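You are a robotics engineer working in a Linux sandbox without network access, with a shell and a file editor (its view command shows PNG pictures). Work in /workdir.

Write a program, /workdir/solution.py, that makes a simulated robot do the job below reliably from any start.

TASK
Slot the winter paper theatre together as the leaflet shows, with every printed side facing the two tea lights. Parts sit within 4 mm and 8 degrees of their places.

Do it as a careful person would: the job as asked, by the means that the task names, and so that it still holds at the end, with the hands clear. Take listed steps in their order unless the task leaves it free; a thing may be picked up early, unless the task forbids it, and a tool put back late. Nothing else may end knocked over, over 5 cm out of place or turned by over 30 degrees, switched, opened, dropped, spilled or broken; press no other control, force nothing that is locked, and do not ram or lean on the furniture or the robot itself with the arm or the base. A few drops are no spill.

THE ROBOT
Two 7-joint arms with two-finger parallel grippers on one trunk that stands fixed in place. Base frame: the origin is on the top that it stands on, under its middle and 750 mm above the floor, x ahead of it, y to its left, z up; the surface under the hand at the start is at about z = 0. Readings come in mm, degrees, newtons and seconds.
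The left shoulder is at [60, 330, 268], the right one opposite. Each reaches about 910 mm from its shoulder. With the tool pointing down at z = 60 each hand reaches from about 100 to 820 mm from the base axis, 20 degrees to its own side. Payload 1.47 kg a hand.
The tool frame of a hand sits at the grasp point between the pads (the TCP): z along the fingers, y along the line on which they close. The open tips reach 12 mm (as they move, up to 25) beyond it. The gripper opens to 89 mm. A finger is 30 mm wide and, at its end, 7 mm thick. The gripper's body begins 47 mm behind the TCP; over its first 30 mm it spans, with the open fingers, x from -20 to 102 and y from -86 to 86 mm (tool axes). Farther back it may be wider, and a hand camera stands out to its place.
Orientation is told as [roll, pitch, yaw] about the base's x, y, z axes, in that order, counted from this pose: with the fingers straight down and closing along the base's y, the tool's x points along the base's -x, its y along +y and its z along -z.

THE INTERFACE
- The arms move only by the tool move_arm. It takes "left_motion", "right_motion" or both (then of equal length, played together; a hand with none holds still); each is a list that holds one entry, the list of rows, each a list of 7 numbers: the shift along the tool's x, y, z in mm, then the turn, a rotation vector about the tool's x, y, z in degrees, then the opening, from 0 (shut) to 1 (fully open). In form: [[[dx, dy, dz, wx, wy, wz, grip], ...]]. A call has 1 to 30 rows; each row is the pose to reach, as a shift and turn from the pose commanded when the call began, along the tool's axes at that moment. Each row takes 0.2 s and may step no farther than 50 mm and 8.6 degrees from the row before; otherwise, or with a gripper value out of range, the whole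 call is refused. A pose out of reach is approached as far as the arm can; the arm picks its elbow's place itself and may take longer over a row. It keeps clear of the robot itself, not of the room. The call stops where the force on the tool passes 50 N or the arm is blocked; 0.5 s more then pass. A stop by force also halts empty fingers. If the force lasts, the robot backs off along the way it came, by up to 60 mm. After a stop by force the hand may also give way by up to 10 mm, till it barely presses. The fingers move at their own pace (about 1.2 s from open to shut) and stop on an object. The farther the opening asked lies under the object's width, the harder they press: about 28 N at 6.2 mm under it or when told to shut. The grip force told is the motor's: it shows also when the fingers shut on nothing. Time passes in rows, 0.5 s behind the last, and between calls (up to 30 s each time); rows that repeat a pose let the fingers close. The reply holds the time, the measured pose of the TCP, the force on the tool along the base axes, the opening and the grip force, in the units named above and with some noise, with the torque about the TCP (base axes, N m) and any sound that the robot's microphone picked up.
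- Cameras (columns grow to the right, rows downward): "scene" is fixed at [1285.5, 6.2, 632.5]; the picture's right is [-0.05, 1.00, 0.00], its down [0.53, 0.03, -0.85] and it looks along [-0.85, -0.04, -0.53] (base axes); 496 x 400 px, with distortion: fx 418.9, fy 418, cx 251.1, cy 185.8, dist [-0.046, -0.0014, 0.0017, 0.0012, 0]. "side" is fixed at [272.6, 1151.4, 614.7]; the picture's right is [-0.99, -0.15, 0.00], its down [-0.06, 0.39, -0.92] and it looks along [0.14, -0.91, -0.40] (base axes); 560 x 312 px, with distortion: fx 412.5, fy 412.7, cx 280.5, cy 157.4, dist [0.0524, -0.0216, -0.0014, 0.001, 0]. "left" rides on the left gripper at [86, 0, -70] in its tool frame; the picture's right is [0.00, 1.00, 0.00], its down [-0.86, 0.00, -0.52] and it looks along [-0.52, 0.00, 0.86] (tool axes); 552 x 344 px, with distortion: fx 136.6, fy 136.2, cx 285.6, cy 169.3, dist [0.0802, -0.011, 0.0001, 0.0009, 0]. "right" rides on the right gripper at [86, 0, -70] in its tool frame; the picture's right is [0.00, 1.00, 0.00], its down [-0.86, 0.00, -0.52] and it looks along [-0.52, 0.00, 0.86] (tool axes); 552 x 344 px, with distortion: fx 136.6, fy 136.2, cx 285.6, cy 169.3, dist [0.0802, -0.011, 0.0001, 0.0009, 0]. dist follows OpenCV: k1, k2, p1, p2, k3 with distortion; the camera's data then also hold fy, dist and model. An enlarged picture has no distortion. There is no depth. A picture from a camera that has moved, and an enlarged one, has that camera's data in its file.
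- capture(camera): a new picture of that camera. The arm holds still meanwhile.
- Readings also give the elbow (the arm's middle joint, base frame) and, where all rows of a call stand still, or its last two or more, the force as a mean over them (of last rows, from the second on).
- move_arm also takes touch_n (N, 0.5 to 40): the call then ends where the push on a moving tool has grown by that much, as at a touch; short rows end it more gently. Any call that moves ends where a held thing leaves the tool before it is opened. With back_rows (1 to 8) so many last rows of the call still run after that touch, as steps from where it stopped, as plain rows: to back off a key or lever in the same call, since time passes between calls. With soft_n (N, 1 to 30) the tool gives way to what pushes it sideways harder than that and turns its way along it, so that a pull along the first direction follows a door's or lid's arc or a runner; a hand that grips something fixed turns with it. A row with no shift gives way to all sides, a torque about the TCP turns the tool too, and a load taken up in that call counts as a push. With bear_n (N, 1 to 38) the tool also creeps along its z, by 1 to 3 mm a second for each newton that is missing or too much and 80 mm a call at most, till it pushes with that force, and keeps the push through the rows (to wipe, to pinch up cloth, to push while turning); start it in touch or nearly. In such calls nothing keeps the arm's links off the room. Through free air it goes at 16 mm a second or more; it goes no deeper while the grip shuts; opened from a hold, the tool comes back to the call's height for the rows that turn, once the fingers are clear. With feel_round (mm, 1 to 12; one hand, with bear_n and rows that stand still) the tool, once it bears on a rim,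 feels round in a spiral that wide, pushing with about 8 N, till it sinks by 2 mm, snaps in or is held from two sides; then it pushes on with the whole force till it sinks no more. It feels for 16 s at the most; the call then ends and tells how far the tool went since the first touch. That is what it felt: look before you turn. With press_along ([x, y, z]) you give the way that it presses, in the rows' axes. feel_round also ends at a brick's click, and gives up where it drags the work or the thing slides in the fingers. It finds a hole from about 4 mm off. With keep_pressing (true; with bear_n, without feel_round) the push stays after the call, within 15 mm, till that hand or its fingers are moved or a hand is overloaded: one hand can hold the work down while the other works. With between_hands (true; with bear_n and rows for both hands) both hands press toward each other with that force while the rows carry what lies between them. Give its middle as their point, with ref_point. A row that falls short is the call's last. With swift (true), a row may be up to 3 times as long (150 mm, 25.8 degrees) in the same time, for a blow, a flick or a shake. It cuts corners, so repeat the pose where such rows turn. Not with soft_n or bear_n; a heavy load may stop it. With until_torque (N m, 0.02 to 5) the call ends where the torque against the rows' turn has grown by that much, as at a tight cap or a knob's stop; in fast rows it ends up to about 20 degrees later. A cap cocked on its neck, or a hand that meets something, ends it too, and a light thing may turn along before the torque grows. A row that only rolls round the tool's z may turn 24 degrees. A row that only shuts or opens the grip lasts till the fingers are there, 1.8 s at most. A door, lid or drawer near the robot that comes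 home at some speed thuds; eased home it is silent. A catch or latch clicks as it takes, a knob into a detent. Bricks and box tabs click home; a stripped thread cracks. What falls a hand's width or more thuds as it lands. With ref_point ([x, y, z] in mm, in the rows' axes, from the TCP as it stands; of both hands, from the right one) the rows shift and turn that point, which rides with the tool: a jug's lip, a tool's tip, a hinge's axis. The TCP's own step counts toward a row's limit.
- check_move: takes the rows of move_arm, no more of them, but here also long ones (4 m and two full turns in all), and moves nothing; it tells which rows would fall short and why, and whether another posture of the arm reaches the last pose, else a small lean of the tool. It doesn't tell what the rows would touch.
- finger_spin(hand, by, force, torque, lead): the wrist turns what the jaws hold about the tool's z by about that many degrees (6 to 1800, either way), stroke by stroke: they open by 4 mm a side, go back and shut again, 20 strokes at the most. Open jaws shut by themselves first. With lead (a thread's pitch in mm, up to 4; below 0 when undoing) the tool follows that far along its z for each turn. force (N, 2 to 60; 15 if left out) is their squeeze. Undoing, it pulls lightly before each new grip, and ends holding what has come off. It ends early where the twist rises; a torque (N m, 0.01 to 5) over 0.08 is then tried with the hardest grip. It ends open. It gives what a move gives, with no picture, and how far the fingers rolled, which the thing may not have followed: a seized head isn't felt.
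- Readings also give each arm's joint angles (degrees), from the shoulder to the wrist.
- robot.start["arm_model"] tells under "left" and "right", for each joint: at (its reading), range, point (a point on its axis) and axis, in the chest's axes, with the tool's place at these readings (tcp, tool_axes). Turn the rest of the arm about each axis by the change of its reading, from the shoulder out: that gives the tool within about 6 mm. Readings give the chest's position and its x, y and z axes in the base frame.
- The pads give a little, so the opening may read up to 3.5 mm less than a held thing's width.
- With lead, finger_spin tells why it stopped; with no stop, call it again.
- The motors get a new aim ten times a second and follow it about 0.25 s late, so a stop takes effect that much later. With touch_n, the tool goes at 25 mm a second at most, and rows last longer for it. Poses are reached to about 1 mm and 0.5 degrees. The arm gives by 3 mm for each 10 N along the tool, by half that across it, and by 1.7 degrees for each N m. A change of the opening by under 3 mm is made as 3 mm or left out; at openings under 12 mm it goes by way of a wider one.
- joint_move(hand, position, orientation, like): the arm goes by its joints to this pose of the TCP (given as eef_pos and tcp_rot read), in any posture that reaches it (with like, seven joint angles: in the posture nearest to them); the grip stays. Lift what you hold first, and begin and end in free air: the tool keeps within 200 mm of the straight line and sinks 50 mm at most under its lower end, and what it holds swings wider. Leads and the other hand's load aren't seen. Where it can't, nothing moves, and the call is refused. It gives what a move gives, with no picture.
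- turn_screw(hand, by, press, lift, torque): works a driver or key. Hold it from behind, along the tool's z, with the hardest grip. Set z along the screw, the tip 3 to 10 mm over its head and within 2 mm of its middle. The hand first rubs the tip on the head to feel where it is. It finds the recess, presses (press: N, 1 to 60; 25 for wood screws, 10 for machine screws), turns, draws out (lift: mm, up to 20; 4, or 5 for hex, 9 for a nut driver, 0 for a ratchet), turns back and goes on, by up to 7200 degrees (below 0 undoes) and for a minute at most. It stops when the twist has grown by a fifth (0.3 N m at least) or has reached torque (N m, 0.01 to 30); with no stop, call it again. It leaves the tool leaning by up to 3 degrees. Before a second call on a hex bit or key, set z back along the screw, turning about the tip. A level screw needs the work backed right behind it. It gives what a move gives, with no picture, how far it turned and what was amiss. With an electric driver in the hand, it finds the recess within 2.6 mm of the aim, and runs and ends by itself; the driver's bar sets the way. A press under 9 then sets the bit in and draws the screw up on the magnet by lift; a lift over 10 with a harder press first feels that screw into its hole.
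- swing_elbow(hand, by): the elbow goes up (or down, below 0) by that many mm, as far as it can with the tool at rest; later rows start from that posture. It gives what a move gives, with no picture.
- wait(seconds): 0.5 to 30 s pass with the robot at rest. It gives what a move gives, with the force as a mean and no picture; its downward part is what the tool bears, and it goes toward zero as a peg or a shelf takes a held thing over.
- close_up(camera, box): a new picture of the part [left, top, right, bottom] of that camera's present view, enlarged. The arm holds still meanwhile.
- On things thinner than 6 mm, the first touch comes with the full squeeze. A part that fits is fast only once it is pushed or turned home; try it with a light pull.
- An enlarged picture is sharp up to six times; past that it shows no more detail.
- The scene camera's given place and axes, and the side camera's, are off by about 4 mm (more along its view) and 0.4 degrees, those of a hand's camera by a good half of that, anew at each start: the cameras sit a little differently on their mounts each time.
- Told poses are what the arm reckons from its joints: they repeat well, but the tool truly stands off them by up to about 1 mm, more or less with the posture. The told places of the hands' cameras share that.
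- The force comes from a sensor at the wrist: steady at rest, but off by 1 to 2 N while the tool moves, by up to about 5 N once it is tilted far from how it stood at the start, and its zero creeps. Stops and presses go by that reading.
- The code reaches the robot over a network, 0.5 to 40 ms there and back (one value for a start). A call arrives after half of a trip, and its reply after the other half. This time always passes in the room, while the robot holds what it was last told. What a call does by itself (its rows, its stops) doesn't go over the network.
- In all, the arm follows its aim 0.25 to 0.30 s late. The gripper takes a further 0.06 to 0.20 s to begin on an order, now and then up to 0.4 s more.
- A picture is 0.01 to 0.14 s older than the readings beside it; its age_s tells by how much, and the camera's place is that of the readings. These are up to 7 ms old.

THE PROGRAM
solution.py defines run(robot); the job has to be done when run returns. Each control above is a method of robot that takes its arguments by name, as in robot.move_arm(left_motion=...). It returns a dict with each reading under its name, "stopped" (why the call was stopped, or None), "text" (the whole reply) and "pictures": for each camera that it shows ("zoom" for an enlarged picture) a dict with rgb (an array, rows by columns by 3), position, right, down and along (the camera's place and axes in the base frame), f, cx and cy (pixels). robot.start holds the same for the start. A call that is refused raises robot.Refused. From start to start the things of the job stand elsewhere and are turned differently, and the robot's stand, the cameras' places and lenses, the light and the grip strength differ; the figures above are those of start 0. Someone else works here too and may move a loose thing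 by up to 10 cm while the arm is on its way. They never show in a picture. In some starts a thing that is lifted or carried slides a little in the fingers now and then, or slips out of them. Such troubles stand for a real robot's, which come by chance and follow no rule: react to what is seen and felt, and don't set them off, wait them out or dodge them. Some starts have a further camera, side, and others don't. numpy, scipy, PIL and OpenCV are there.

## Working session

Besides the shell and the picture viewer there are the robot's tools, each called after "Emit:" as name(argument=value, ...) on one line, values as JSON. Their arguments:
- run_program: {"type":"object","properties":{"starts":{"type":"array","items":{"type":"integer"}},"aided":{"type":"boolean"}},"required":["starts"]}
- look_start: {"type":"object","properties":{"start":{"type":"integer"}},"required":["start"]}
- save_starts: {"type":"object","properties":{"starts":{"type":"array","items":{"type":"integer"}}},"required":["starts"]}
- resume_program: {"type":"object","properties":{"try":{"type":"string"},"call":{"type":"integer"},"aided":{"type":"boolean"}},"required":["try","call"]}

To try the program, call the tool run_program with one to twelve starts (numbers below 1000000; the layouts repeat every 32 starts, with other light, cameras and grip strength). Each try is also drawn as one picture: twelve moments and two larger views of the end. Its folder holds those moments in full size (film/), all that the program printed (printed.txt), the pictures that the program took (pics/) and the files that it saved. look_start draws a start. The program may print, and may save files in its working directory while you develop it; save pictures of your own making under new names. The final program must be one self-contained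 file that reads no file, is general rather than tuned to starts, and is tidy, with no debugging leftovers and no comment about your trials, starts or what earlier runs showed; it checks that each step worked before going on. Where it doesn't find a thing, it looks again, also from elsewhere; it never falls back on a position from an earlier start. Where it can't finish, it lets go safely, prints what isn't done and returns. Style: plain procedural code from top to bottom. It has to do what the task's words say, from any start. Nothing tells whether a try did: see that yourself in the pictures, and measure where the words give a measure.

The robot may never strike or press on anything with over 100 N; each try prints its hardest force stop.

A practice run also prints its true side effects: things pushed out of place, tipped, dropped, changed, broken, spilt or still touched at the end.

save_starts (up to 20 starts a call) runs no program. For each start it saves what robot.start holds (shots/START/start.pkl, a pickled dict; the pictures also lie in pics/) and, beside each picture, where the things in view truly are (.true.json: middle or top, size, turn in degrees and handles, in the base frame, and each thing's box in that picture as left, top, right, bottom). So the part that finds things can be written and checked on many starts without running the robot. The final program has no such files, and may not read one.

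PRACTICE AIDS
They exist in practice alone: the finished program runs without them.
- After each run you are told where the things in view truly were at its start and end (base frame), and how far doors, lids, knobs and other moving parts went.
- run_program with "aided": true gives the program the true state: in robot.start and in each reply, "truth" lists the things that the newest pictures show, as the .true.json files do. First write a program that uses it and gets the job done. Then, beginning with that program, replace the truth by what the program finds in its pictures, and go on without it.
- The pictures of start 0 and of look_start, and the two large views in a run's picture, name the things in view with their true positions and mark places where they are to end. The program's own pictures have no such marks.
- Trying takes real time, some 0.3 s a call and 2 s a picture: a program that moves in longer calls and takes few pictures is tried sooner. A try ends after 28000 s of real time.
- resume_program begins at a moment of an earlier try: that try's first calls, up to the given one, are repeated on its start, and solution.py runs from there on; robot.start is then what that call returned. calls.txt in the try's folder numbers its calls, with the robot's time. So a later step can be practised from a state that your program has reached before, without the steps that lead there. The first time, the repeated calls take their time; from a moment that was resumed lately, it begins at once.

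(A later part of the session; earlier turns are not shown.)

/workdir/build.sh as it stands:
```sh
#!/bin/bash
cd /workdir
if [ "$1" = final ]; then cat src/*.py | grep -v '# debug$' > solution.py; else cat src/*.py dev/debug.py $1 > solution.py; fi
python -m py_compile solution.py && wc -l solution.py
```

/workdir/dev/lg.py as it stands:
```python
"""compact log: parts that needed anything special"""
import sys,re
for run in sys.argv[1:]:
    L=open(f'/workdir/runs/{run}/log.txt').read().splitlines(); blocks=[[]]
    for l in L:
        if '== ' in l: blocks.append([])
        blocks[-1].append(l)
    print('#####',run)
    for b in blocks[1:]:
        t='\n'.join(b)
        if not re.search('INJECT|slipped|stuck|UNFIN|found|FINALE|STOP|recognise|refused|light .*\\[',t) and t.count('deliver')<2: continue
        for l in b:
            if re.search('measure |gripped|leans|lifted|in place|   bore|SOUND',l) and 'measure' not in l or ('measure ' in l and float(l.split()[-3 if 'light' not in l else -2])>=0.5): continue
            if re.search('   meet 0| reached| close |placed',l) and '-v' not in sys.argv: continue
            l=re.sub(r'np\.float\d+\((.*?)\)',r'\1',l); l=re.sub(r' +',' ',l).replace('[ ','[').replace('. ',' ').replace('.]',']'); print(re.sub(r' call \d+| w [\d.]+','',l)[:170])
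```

```bash
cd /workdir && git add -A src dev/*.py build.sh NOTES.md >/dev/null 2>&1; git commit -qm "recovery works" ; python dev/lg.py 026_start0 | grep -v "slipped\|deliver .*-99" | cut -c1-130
```

```text
##### 026_start0
 81 == cottage t 130.1
 81 cottage left merit 28 grasp [0 0 57 0 0 0]
 94 INJECT cottage rack
 110 found cottage [255 108 14 -79 -47 49] 0.7 4
 110 pick up cottage left 20 of 22 [0 -23 -4 -69 69 69] 20 30
 120 shut 20.0
 128 hand over left to right [0 0 67 0 0 180] [28 28 27 27 26 26]
 130 held [-0.7 2.1 3.4 2.8 5.6 -3.2] [0.27 0.3 ]
 133 taken 3.2 [-1.3, 0.1, -0.1]
 144 held [0.2 0 -4.3 -0 -5.7 -0 ] [0.71 0.7 ]
 144 deliver cottage right stage [22 70] [[26]]
 154 [near [0.7 0.1 0.4] yaw 0 tilt 0 ]
 156 lowered [0.4 -0.2 0.4 -0.3 -0.1 0.1] short -0.5 [0.2, -0.5, 3.7]
 163 == deer t 277.4
 163 deer left merit 22 grasp [-4 0 53 0 -10 0]
 179 deliver deer left stage [-16 40] [[25]]
 182 measure stage [1.82 -0.15 -0.17 -0.07] z 0.03 0.49 240 794
 185 recognise stage [0 -0 -0] 0.92
 188 measure stage [1.26 -0.17 -0.35 -0.05] z -0.0 0.49 240 794
 192 [near [-0.8 0.4 -1 ] yaw 0 tilt 0 ]
 193 lowered [0.1 -0.2 -0.8 0.2 0.1 -0.1] short 0.7 [-0.1, 0.0, 0.6]
 200 == fox t 327.5
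 200 fox left merit 20 grasp [0 0 49 0 0 0]
 213 INJECT fox rack
 229 found fox [271 180 19 49 115 92] 0.65 4
 229 pick up fox left 20 of 16 [0 23 -4 69 -69 69] 20 30
 239 shut 20.0
 243 refused it found no way there; nothing moved
 249 hand over left to right [0 0 51 0 0 180] [27 24 24 22 22 21]
 251 held [-0.3 1.7 3.2 4.2 -0.5 -6.2] [0.61 0.28]
 254 taken 3.2 [-1.5, -2.5, 0.6]
 265 held [-0.1 0 -0.5 -0 0.4 -0 ] [0.59 0.22]
 265 deliver fox right stage [26 10] [[28]]
 275 [near [1 -0.4 -0.3] yaw 0 tilt 0 ]
 276 lowered [0.1 0.3 -0.3 0.2 0.3 0 ] short 0.3 [-1.4, -0.8, 3.2]
 314 == night sky t 523.2
 314 night sky right merit 21 grasp [8 -0 120 31 -0 177]
 331 INJECT night sky way
 352 found night sky [550 -165 29 -10 4 142] 0.63 4
 352 pick up night sky left 29 of 80 [0 0 105 0 180 0] 3 16
 362 shut 2.7
 371 held [0.4 0 0.2 -0 -0.2 -0 ] [0.91 0.9 ]
 371 deliver night sky left stage [0 85] [[29]]
 382 [near [-1.4 -0.1 -0.1] yaw 0 tilt 0 ]
 384 lowered [0.7 -0.3 -0.1 -0.1 -0.1 -0.5] short 0.1 [-0.9, 0.4, 3.6]
 392 == hill t 680.7
 392 hill right merit 15 grasp [33 -0 120 31 -0 177]
 408 INJECT hill rack
 423 found hill [730 -249 15 10 26 136] 0.56 4
 423 pick up hill left 19 of 77 [83 0 110 -0 -150 -0] 3 16
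 433 shut 8.9
 452 found hill [688 -277 -71 14 32 130] 0.13 4
 464 found hill [723 -246 14 7 16 133] 0.62 4
 464 pick up hill right 15 of 80 [86 0 123 156 -0 -90] 3 16
 473 shut 3.2
 484 held [0.6 -0 0 0 -0.1 -0 ] [0.92 0.72]
 484 deliver hill right panel rack [0 80] [[4]]
 494 measure panel rack [-0.68 -0.16 0.14 0.32] z 0.14 0.35 135 135
 497 refused it found no way there; nothing moved
 501 recognise panel rack [0 -2 0] 0.62
 508 held [-0.1 0 0.3 -0 -0.1 0 ] [0.92 0.71]
 518 measure panel rack [-1.54 0.04 0.1 0.02] z 0.1 0.41 135 135
 521 refused it found no way there; nothing moved
 525 recognise panel rack [-1 3 1] 0.61
 526 refused it found no way there; nothing moved
 532 measure panel rack [-0.53 -0.14 0.1 0.13] z 0.1 0.28 135 135
 534 [near [-0.6 -0.6 -1.6] yaw 0 tilt 0 ]
 535 lowered [-1.5 0.3 0 0.1 -0.3 -0.1] short 1.3 [-0.4, -0.2, 1.6]
 542 hill right merit 21 grasp [8 -0 120 31 -0 177]
 554 deliver hill right stage [0 55] [[21]]
 562 [near [0.4 0 -0.6] yaw 0 tilt 0 ]
 563 lowered [-0.1 0.4 -0.1 0.1 0.1 -0.2] short 0.1 [-0.9, 0.2, 1.8]
 571 == forest t 1024.2
 571 forest right merit 20 grasp [8 -0 120 31 -0 177]
 584 INJECT forest rack
 599 found forest [675 -325 11 10 28 138] 0.42 4
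 599 pick up forest right 24 of 80 [38 0 121 174 -0 -47] 3 16
 608 shut 11.6
 624 found forest [673 -327 12 10 27 138] 0.46 4
 624 pick up forest right 20 of 43 [51 0 129 178 -0 -23] 3 16
 633 shut 8.4
 649 found forest [672 -328 11 8 23 139] 0.52 4
 649 pick up forest right 17 of 22 [84 0 53 -0 -120 -0] 3 16
 658 shut 2.7
 669 held [-0.5 -0 -0.6 0 -0 -0 ] [0.92 0.81]
 669 deliver forest right panel rack [0 80] [[4]]
 681 [near [-0.6 -0.2 -0.4] yaw 0 tilt 1 ]
 682 lowered [0.5 0.2 0.3 -0 -0.1 0.1] short 0.3 [0.3, -0.5, 3.6]
 689 forest right merit 21 grasp [8 -0 120 31 -0 177]
 695 measure panel rack [-0.11 0.44 0.16 0.01] z 0.31 0.4 208 208
 700 recognise panel rack [0 5 -0] 0.68
 705 measure panel rack [-0.79 0.23 -0.08 -0.05] z 0.24 0.39 209 209
 711 deliver forest right stage [0 25] [[22]]
 719 [near [-0.9 -0.4 -0.8] yaw 0 tilt 0 ]
 721 lowered [-1.8 -0.4 -6.4 0.1 -0.3 -0.2] short 6.6 [0.0, -0.3, 1.4]
 722 [stuck [-0.8 -0.1 -1 ] yaw 0 tilt 0 ]
 733 held [-0.7 -0 0.3 -0 -0.2 0 ] [0.85 0.73]
 743 [near [-0.2 -0.1 -0.2] yaw 0 tilt 0 ]
 744 lowered [0.3 -0.1 -0.8 -0.4 -0.1 -0.1] short 0.7 [-0.6, -0.1, 1.4]
 752 == icicles t 1406.3
 752 icicles right merit 13 grasp [12 -0 121 47 -0 174]
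 766 INJECT icicles way
 787 found icicles [592 -101 26 52 107 87] 0.79 4
 787 pick up icicles left 19 of 80 [68 23 80 69 69 -69] 13 23
 797 shut 12.7
 805 hand over left to right [0 0 122 0 0 180] [28 28 28 27 27 27]
 807 held [0.3 1.8 0.3 0.7 0.2 0.2] [0.26 0.25]
 810 taken 3.2 [0.7, -1.6, 0.5]
 822 held [-1.3 -0 -0.1 -0 -0.3 0 ] [0.78 0.64]
 822 deliver icicles right stage [0 -5] [[28]]
 832 [near [1.3 -0.4 -0.6] yaw 0 tilt 0 ]
 834 lowered [0 0.6 -0.5 -0.1 0.1 -0 ] short 0.5 [-2.3, -0.8, 5.0]
 842 == curtain t 1583.8
 842 curtain right merit 19 grasp [8 -0 120 31 -0 177]
 856 INJECT curtain way
 870 found curtain [639 -248 42 -39 -123 94] 0.65 4
 870 pick up curtain right 19 of 34 [-34 -23 10 0 127 127] 20.5 30.5
 879 shut 20.0
 888 hand over right to left [0 0 105 0 0 180] [29 29 29 29 29 29]
 890 held [-2.4 -5.7 -0.8 -2 0.6 0.5] [0.45 0.42]
 893 taken 3.2 [1.0, 1.9, 0.5]
 905 held [2.2 -0 0.4 0 -0.7 -0 ] [0.89 0.89]
 905 deliver curtain left stage [0 -35] [[-9]]
 914 hand over left to right [-83 0 110 0 -30 0] [6 6 5 5 4 3]
 917 taken 3.2 [-0.5, -0.2, 1.1]
 928 held [-0.7 0 1.3 -0 0.1 0 ] [0.9 0.89]
 928 deliver curtain right panel rack [0 40] [[9]]
 938 measure panel rack [-0.3 -0.14 0.12 -0.05] z 0.38 0.16 271 271
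 943 recognise panel rack [0 4 0] 0.74
 948 measure panel rack [0.15 0.04 0.01 0.05] z 0.65 0.17 272 272
 950 [near [0.3 0.5 -0.8] yaw 0 tilt 0 ]
 951 lowered [-0.1 -0.1 -0.2 0.1 0.1 -0.1] short 0.2 [-0.3, -0.5, 1.1]
 958 curtain right merit 19 grasp [-29 0 119 -16 0 179]
 970 deliver curtain right stage [0 -35] [[25]]
 977 [near [0.4 -0.1 -0.5] yaw 0 tilt 0 ]
 978 lowered [0 0.1 -0.3 0 -0 -0 ] short 0.3 [-0.3, -0.1, 1.0]
1015 == second comb t 1908.2
1015 second comb right merit 28 grasp [0 0 43 0 0 0]
1028 INJECT second comb rack
1049 found second comb [608 -225 15 -84 -40 39] 0.85 4
1049 pick up second comb right 20 of 72 [-60 -23 15 -90 0 0] 30 40
1058 shut 30.0
1066 hand over right to left [0 0 45 0 0 0] [27 27 26 26 25 25]
1068 held [-0.9 0.6 0.5 3.8 -0.2 -0.7] [0.43 0.43]
1071 taken 3.2 [2.4, 0.1, 0.1]
1083 held [2.3 0 -0.4 0 -0.3 -0 ] [0.77 0.77]
1083 deliver second comb left stage [64 25] [[29]]
1094 [near [-0.5 0.2 0.1] yaw 180 tilt 1 ]
1095 lowered [0.1 0 0.6 0 -0.3 -0 ] short -0.6 [1.6, -1.3, 2.1]
1102 == moon crest t 2072.4
1102 moon crest left merit 27 grasp [0 0 36 0 0 0]
1115 INJECT moon crest rack
1131 found moon crest [156 66 16 42 100 101] 0.79 4
1131 pick up moon crest right 20 of 48 [-72 23 7 90 0 -0] 14 24
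1141 shut 14.0
1148 hand over right to left [0 0 32 0 0 180] [28 28 28 28 27 27]
1150 held [-0.1 0.6 0 1.9 0 0 ] [0.5 0.32]
1153 taken 3.2 [2.6, -0.5, 0.0]
1165 held [0.1 -0 0 -0 -0.2 -0 ] [0.63 0.38]
1165 deliver moon crest left stage [0 85] [[29]]
1175 [near not in truth ]
1176 lowered [0.4 0.3 0.4 -0.2 0.2 -0 ] short -0.4 [2.5, -0.3, 2.4]
1211 == sleigh t 2258.2
1211 sleigh left merit 27 grasp [-3 -10 45 4 -20 91]
1226 INJECT sleigh way
1241 found sleigh [378 51 8 -66 22 130] 0.23 4
1241 pick up sleigh right 18 of 12 [-30 0 39 -174 0 -47] 3 16
1251 shut 3.2
1260 held [-0.1 -0 -0.9 0 0.1 0 ] [0.77 0.59]
1260 deliver sleigh right figure rack [0 78.5] [[9]]
1270 [near [0.6 -0.2 -0.8] yaw 0 tilt 0 ]
1271 lowered [0.2 0.3 0.1 0.1 0.1 0 ] short -0.0 [-0.1, 0.1, 1.5]
1278 sleigh left merit 27 grasp [-3 -10 45 4 -20 91]
1294 deliver sleigh left stage [0 -70] [[22]]
1302 [near [-2.1 -0 0.4] yaw 0 tilt 3 ]
1304 lowered [0.6 -0.3 -0.4 0.2 -0 0.1] short 0.3 [1.7, 0.9, 3.9]
1311 == first tea light t 2425.9
1311 first tea light left merit 28 grasp [-0 -12 35 16 -16 89]
1331 INJECT first tea light way
1336 light first tea light [435 -20 3] 0.74
1336 first tea light right merit -7 grasp [-0 -12 35 35 -35 85]
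1336 UNFINISHED no hand reaches both the first tea light and its place
1336 == second tea light t 2462.7
1336 second tea light left merit 14 grasp [-0 -12 35 16 -16 89]
1348 deliver second tea light left figure rack [-35 -23.5] [[11]]
1355 [near [0.4 -1.5 -1.4] yaw -171 tilt 0 ]
1356 lowered [0.5 -0.7 -0.4 -0.2 -0.1 0 ] short 0.2 [1.8, 0.3, 2.7]
1362 second tea light right merit 28 grasp [-0 -12 35 16 -16 89]
1380 deliver second tea light right stage [62 -70] [[21]]
1389 [near [0.2 -2.1 -0.6] yaw -171 tilt 0 ]
1390 lowered [-0.7 -0.7 0.2 -0.5 -0.3 -0.3] short 0.0 [-0.1, 0.3, 1.6]
1396 The theatre is put together.
1399 FINALE t 2560.4 calls 1399 seen 14 worst 1.2 odd {'first comb': ([-0.4, 0.0, 0.0], 5, -90.0), 'second comb': ([-0.3, 0.6, 0.0bash: git: command not found
```

```bash
cd /workdir && cp -r src dev/src_v2 && python dev/lg.py 026_start8 | grep -v "deliver .*-99\|lowered.*short -\?0\.\|taken 3\|INJECT\|merit" | cut -c1-110
```

```text
##### 026_start8
 83 == cottage t 135.7
 102 The cottage has slipped out of the fingers.
 121 found cottage [564 -65 3 -2 -2 111] 0.29 4
 121 pick up cottage left 29 of 80 [0 0 67 0 180 0] 3 16
 131 shut 2.9
 140 held [1.6 0 -3.4 -0 -0.2 0 ] [0.68 0.68]
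 140 deliver cottage left figure rack [-35 -23.5] [[14]]
 149 [near [-1 -0.3 0.8] yaw 0 tilt 0 ]
 173 deliver cottage right stage [22 70] [[29]]
 180 [near [-0.2 -0.1 -1 ] yaw 0 tilt 0 ]
 188 == deer t 315.0
 205 The deer has slipped out of the fingers.
 219 found deer [516 120 11 -59 -58 77] 0.47 4
 219 pick up deer left 16 of 8 [0 -27 2 -80 80 62] 20 30
 229 shut 19.8
 237 hand over left to right [0 0 61 0 0 0] [26 26 24 24 24 24]
 239 held [0 -1.3 -0.1 -0.6 -0.5 -1.4] [0.48 0.37]
 252 held [0.1 0 0.5 -0 0 -0 ] [0.64 0.55]
 252 deliver deer right stage [-16 40] [[29]]
 261 [near [0.1 0.5 -0.9] yaw 1 tilt 0 ]
 296 == snowman t 513.2
 313 The snowman has slipped out of the fingers.
 327 found snowman [571 149 16 -72 -70 70] 0.78 4
 327 pick up snowman left 21 of 40 [0 -23 -4 -69 69 69] 20 30
 337 shut 19.8
 344 hand over left to right [0 0 49 0 0 180] [28 28 27 27 25 25]
 346 held [0.3 1.2 2.5 1.3 -1.2 -2.9] [0.27 0.22]
 355 refused it found no way there; nothing moved
 361 held [-0 -0 -0.4 -0 0.9 -0 ] [0.44 0.44]
 361 deliver snowman right stage [-40 -20] [[28]]
 370 [near [-0.1 -0.1 0.2] yaw 0 tilt 0 ]
 439 == forest t 768.0
 453 The forest has slipped out of the fingers.
 466 found forest [515 -565 22 -72 -78 69] 0.8 4
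 466 pick up forest right 19 of 24 [-16 -23 12 0 127 127] 25 35
 475 shut 25.0
 485 hand over right to left [-30 0 105 0 0 180] [26 26 25 25 25 24]
 487 held [-0.1 3.3 0 2 0.5 -0.3] [0.47 0.4 ]
 490 taken 2.9 [0.4, 2.3, 0.5]
 501 held [0.2 0 -0.2 0 -0.7 -0 ] [0.87 0.75]
 501 deliver forest left stage [0 25] [[28]]
 511 [near [-1.2 0.3 0 ] yaw 0 tilt 0 ]
 580 == first comb t 1039.4
 594 The first comb has slipped out of the fingers.
 607 found first comb [553 -409 14 1 3 -175] 0.61 4
 607 pick up first comb right 29 of 80 [0 0 40 0 180 0] 3 16
 616 shut 2.9
 625 held [-0.5 0 -0.8 -0 0.2 -0 ] [0.76 0.76]
 625 deliver first comb right panel rack [0 80] [[14]]
 635 [near [-0.4 0.3 -1.1] yaw 0 tilt 1 ]
 637 lowered [0 0.3 -1.3 -0.2 -0.1 0.3] short 1.3 [-1.0, 0.4, 0.2]
 708 deliver first comb right stage [-64 25] [[29]]
 716 [near [-1.1 -0.3 0 ] yaw 0 tilt 0 ]
 718 lowered [0.3 0.6 -8.2 -0 -0.1 0.2] short 8.2 [-1.2, 0.1, 3.7]
 719 [stuck [-1.3 0.7 -0.3] yaw 0 tilt 0 ]
 729 held [-1 0 0.1 0 0.6 0 ] [0.76 0.76]
 738 [near [-0.7 0.1 -0.4] yaw 0 tilt 1 ]
 740 lowered [1.1 0.4 -7.7 -0 -0.1 -0.1] short 7.7 [-1.1, 0.1, 3.9]
 741 [stuck [-0.7 -0.1 -0.8] yaw 0 tilt 1 ]
 746 lowered [1.1 -0.2 -8.8 0 0.4 0.3] short 8.8 [-1.7, 0.7, 3.4]
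 747 [stuck [-0.3 -0.1 -1 ] yaw 0 tilt 0 ]
 752 lowered [0.2 0.1 -16.5 -0 0.4 -0.4] short 16.5 [-1.2, 0.2, 3.8]
 753 [stuck [-0.7 0.2 -0.7] yaw 0 tilt 0 ]
 757 deliver first comb right panel rack [0 80] [[14]]
 765 [near [-0.7 -0 0.2] yaw 0 tilt 1 ]
 841 deliver first comb right stage [-64 25] [[29]]
 849 [near [-0.4 -0.2 0.7] yaw -180 tilt 1 ]
 851 lowered [0.3 0.6 -7.6 -0 -0.2 0.1] short 7.6 [-1.1, 0.4, 3.9]
 852 [stuck [-0.5 -0.2 0.3] yaw -180 tilt 0 ]
 862 held [0 -0 0.7 0 0.5 0 ] [0.76 0.76]
 871 [near [-0.5 -0.4 -0.4] yaw -180 tilt 1 ]
 873 lowered [0.3 0.3 -8.1 -0 -0.2 -0 ] short 8.1 [-0.7, 0.1, 3.8]
 874 [stuck [-0.8 -0.1 -1.2] yaw -180 tilt 1 ]
 879 lowered [0.8 -0.5 -7.8 0.1 -0.2 0.1] short 7.8 [-1.7, 0.9, 4.1]
 880 [stuck [-0.3 0.2 -0.9] yaw 179 tilt 1 ]
 885 lowered [1.6 0.9 -8.6 0.1 0.4 0.1] short 8.6 [-0.2, -0.4, 4.3]
 886 [stuck [-0.7 0.1 -0.7] yaw -180 tilt 0 ]
 890 deliver first comb right panel rack [0 80] [[14]]
 898 [near [-0.8 -0.7 -1 ] yaw -180 tilt 1 ]
 899 lowered [-0.6 -0.2 -1.1 0.2 -0.3 0.2] short 1.2 [-0.5, 0.0, 0.1]
 972 deliver first comb right stage [-64 25] [[29]]
 980 [near [-1 -0 -0.6] yaw 0 tilt 0 ]
 982 lowered [0.2 0.2 -8.1 -0 -0.1 -0 ] short 8.1 [-0.8, 0.4, 3.7]
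 983 [stuck [-1.6 -0.1 -0.1] yaw 0 tilt 0 ]
 993 held [-1.1 -0 0.3 -0 0.4 0 ] [0.76 0.75]
1002 [near [-0.5 -0.1 -0.5] yaw 0 tilt 0 ]
1004 lowered [0.4 0.2 -7.9 -0.1 -0.1 0.4] short 7.9 [-0.9, 0.5, 4.6]
1005 [stuck [0.2 -0.1 -0.1] yaw 0 tilt 1 ]
1010 lowered [0.4 -0.4 -8 0.4 -0.2 -0.1] short 8.0 [-1.8, 1.1, 3.7]
1011 [stuck [0.2 0.1 -0.2] yaw 0 tilt 1 ]
1016 lowered [-0.3 -0.1 -16.2 -0.1 -0.1 0 ] short 16.2 [-1.0, 0.8, 3.6]
1017 [stuck [0.1 -0 -0.4] yaw 0 tilt 1 ]
1021 deliver first comb right panel rack [0 80] [[14]]
1029 [near [0.1 -0 -0.8] yaw 0 tilt 0 ]
1107 deliver first comb right stage [-64 25] [[29]]
1115 [near [0.2 0.5 -0.4] yaw 180 tilt 0 ]
1152 == moon crest t 2026.3
1168 The moon crest has slipped out of the fingers.
1186 found moon crest [496 -14 17 67 66 68] 0.74 4
1186 pick up moon crest right 20 of 24 [67 23 7 -0 127 -127] 14 24
1196 shut 14.1
1204 hand over right to left [-15 0 28 0 0 180] [27 27 27 26 26 26]
1206 held [-0.7 3 0.2 6.3 -0.2 0.3] [0.42 0.28]
1209 The moon crest has slipped out of the fingers.
1210 STOP move_arm stopped in row 4 (right hand): the held thing left the tool; the commanded pose is now the 
1215 refused it found no way there; nothing moved
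1229 found moon crest [453 242 9 142 -0 0] 0.08 4
1242 found moon crest [550 -33 7 4 43 174] 0.34 4
1242 pick up moon crest right 26 of 80 [30 0 39 180 -0 0] 3 16
1252 shut 0.0
1272 found moon crest [439 -136 129 3 -29 125] 0.09 4
1288 found moon crest [448 -31 10 0 179 -6] 0.1 4
1305 found moon crest [326 266 187 -110 -6 60] 0.05 4
1305 UNFINISHED the moon crest cannot be found
1305 == star crest t 2349.5
1320 The star crest has slipped out of the fingers.
1338 found star crest [458 84 12 69 69 69] 0.77 4
1338 pick up star crest right 13 of 12 [-33 23 11 -0 127 -127] 22 32
1348 shut 0.0
1369 found star crest [515 78 13 71 66 66] 0.76 4
1369 pick up star crest right 21 of 68 [-65 23 7 90 0 -0] 14 24
1379 shut 14.1
1383 refused it found no way there; nothing moved
1388 hand over right to left [-6 0 45 -23 -0 178] [23 23 22 21 19 19]
1390 held [0.3 -1.7 0.9 -10.2 -0.2 -0 ] [0.57 0.57]
1405 held [0.2 -0 -1.2 0 0.2 -0 ] [0.77 0.76]
1405 deliver star crest left stage [0 -35] [[24]]
1415 [near [-0.7 0.2 0 ] yaw 0 tilt 0 ]
1423 == sleigh t 2587.0
1438 refused it found no way there; nothing moved
1440 refused it found no way there; nothing moved
1442 refused it found no way there; nothing moved
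1444 refused it found no way there; nothing moved
1446 refused it found no way there; nothing moved
1448 The sleigh has slipped out of the fingers.
1462 found sleigh [493 -40 6 57 47 25] 0.72 4
1462 drag sleigh [-92 -25 0] 40.0 right 31 22.0
1489 found sleigh [491 -38 3 86 33 36] 0.72 4
1489 drag sleigh [-68 -18 0] 40.0 right 31 18.0
1517 found sleigh [425 -56 2 85 35 34] 0.84 4
1517 pick up sleigh right 12 of 16 [1 22 25 74 62 -62] 40 50
1527 shut 42.2
1534 hand over right to left [0 0 44 0 0 0] [5 5 4 4 2 2]
1536 held [1.5 -0.3 0.6 -4.9 -0.7 -0.5] [0.57 0.48]
1550 held [0.1 -0 -0.3 0 -0.3 -0 ] [0.63 0.38]
1550 deliver sleigh left figure rack [-35 -23.5] [[11]]
1559 [near [-1.1 -0.2 0.5] yaw 0 tilt 0 ]
1580 deliver sleigh left stage [0 -70] [[19]]
1589 [near [-0.7 0.1 -0.4] yaw 0 tilt 0 ]
1597 == first tea light t 2911.2
1612 The first tea light has slipped out of the fingers.
1616 light first tea light [607 122 3] 0.67
1628 deliver first tea light left stage [-62 -70] [[16]]
1637 [near [0 -1.6 -0.2] yaw 172 tilt 0 ]
1644 == second tea light t 2981.3
1659 deliver second tea light right stage [62 -70] [[22]]
1667 [near [0.6 -2.7 -0.8] yaw -38 tilt 0 ]
1669 lowered [-2 -0.4 -2.9 0.4 -0.2 -0.1] short 3.4 [1.0, 0.5, 3.6]
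1670 [stuck [0.3 -2.8 -0.6] yaw -38 tilt 2 ]
1675 lowered [-0.7 -0.4 -3.6 -0.3 -0.3 0 ] short 3.6 [-2.9, -1.5, 3.7]
1676 [stuck [0 -3.1 -0.8] yaw -39 tilt 1 ]
1681 lowered [-2.4 -0.1 -3.3 0.2 -0.3 -0.2] short 3.9 [-0.1, 1.4, 3.3]
1682 [stuck [0.4 -1.8 -0.1] yaw -38 tilt 3 ]
1687 lowered [-2.2 0.4 -4.6 0.1 -0.2 -0.2] short 5.0 [-2.0, -0.1, 3.4]
1688 [stuck [0.2 -2.1 -0.2] yaw -39 tilt 4 ]
1693 lowered [-1.1 -1.1 -3.4 0 -0.2 0.1] short 3.5 [0.7, -1.7, 4.7]
1694 [stuck [-0.1 -2.5 -0.7] yaw -38 tilt 4 ]
1706 [near [0.5 -2.5 0 ] yaw -39 tilt 4 ]
1708 lowered [-1.3 -0.4 -2.6 0.3 -0.2 0.1] short 2.9 [0.5, 1.6, 3.6]
1714 The theatre is put together.
1717 FINALE t 3098.3 calls 1717 seen 15 worst 1.1 odd {} ['the moon crest cannot be found']
```

```bash
cd /workdir; cat build.sh; wc -l src/*.py dev/*.py; ls runs | tail -20
```

```text
#!/bin/bash
cd /workdir
if [ "$1" = final ]; then cat src/*.py | grep -v '# debug$' > solution.py; else cat src/*.py dev/debug.py $1 > solution.py; fi
python -m py_compile solution.py && wc -l solution.py
    25 src/10_head.py
    90 src/20_geom.py
    38 src/22_kit.py
    67 src/23_shapes.py
    76 src/25_look.py
    41 src/30_find.py
   103 src/32_fit.py
   108 src/40_arm.py
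   212 src/50_move.py
   306 src/55_see.py
   231 src/57_loose.py
   106 src/60_plan.py
   143 src/62_handle.py
   238 src/64_recover.py
   107 src/66_job.py
    35 dev/an.py
    61 dev/base0.py
    14 dev/cal1.py
    81 dev/debug.py
     7 dev/ed.py
    44 dev/eng0.py
     5 dev/f1.py
    13 dev/f2.py
     9 dev/f3.py
    31 dev/f4.py
    14 dev/f5.py
     2 dev/fm.py
    12 dev/g0.py
     4 dev/g1.py
     9 dev/g10.py
    16 dev/g11.py
     5 dev/g2.py
    13 dev/g3.py
    14 dev/g4.py
     8 dev/g5.py
     9 dev/g6.py
    14 dev/g7.py
    21 dev/g8.py
    13 dev/g9.py
    15 dev/h0.py
    14 dev/h1.py
    11 dev/h2.py
    14 dev/inject.py
    25 dev/kin0.py
    15 dev/lg.py
    30 dev/lib.py
     9 dev/m1.py
    40 dev/m2.py
    16 dev/m3.py
     9 dev/m4.py
    12 dev/m5.py
    13 dev/m6.py
    12 dev/m7.py
    11 dev/mkres.py
     9 dev/s1.py
    14 dev/s2.py
    12 dev/s3.py
    11 dev/s4.py
    13 dev/s5.py
     6 dev/s6.py
    14 dev/t1.py
    19 dev/t2.py
    22 dev/t3.py
    15 dev/t4.py
    14 dev/t5.py
    10 dev/t6.py
    20 dev/x1.py
    42 dev/x2.py
    40 dev/x3.py
    25 dev/x4.py
    26 dev/x5.py
    42 dev/x6.py
     8 dev/x7.py
    20 dev/x8.py
  2973 total
016_start2
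016_start4
016_start5
016_start6
016_start7
016_start9
017_start8
018_start8
019_start8
020_start8
021_start8
022_start0
022_start11
022_start14
022_start3
023_start0
024_start2
025_start0
026_start0
026_start8
```

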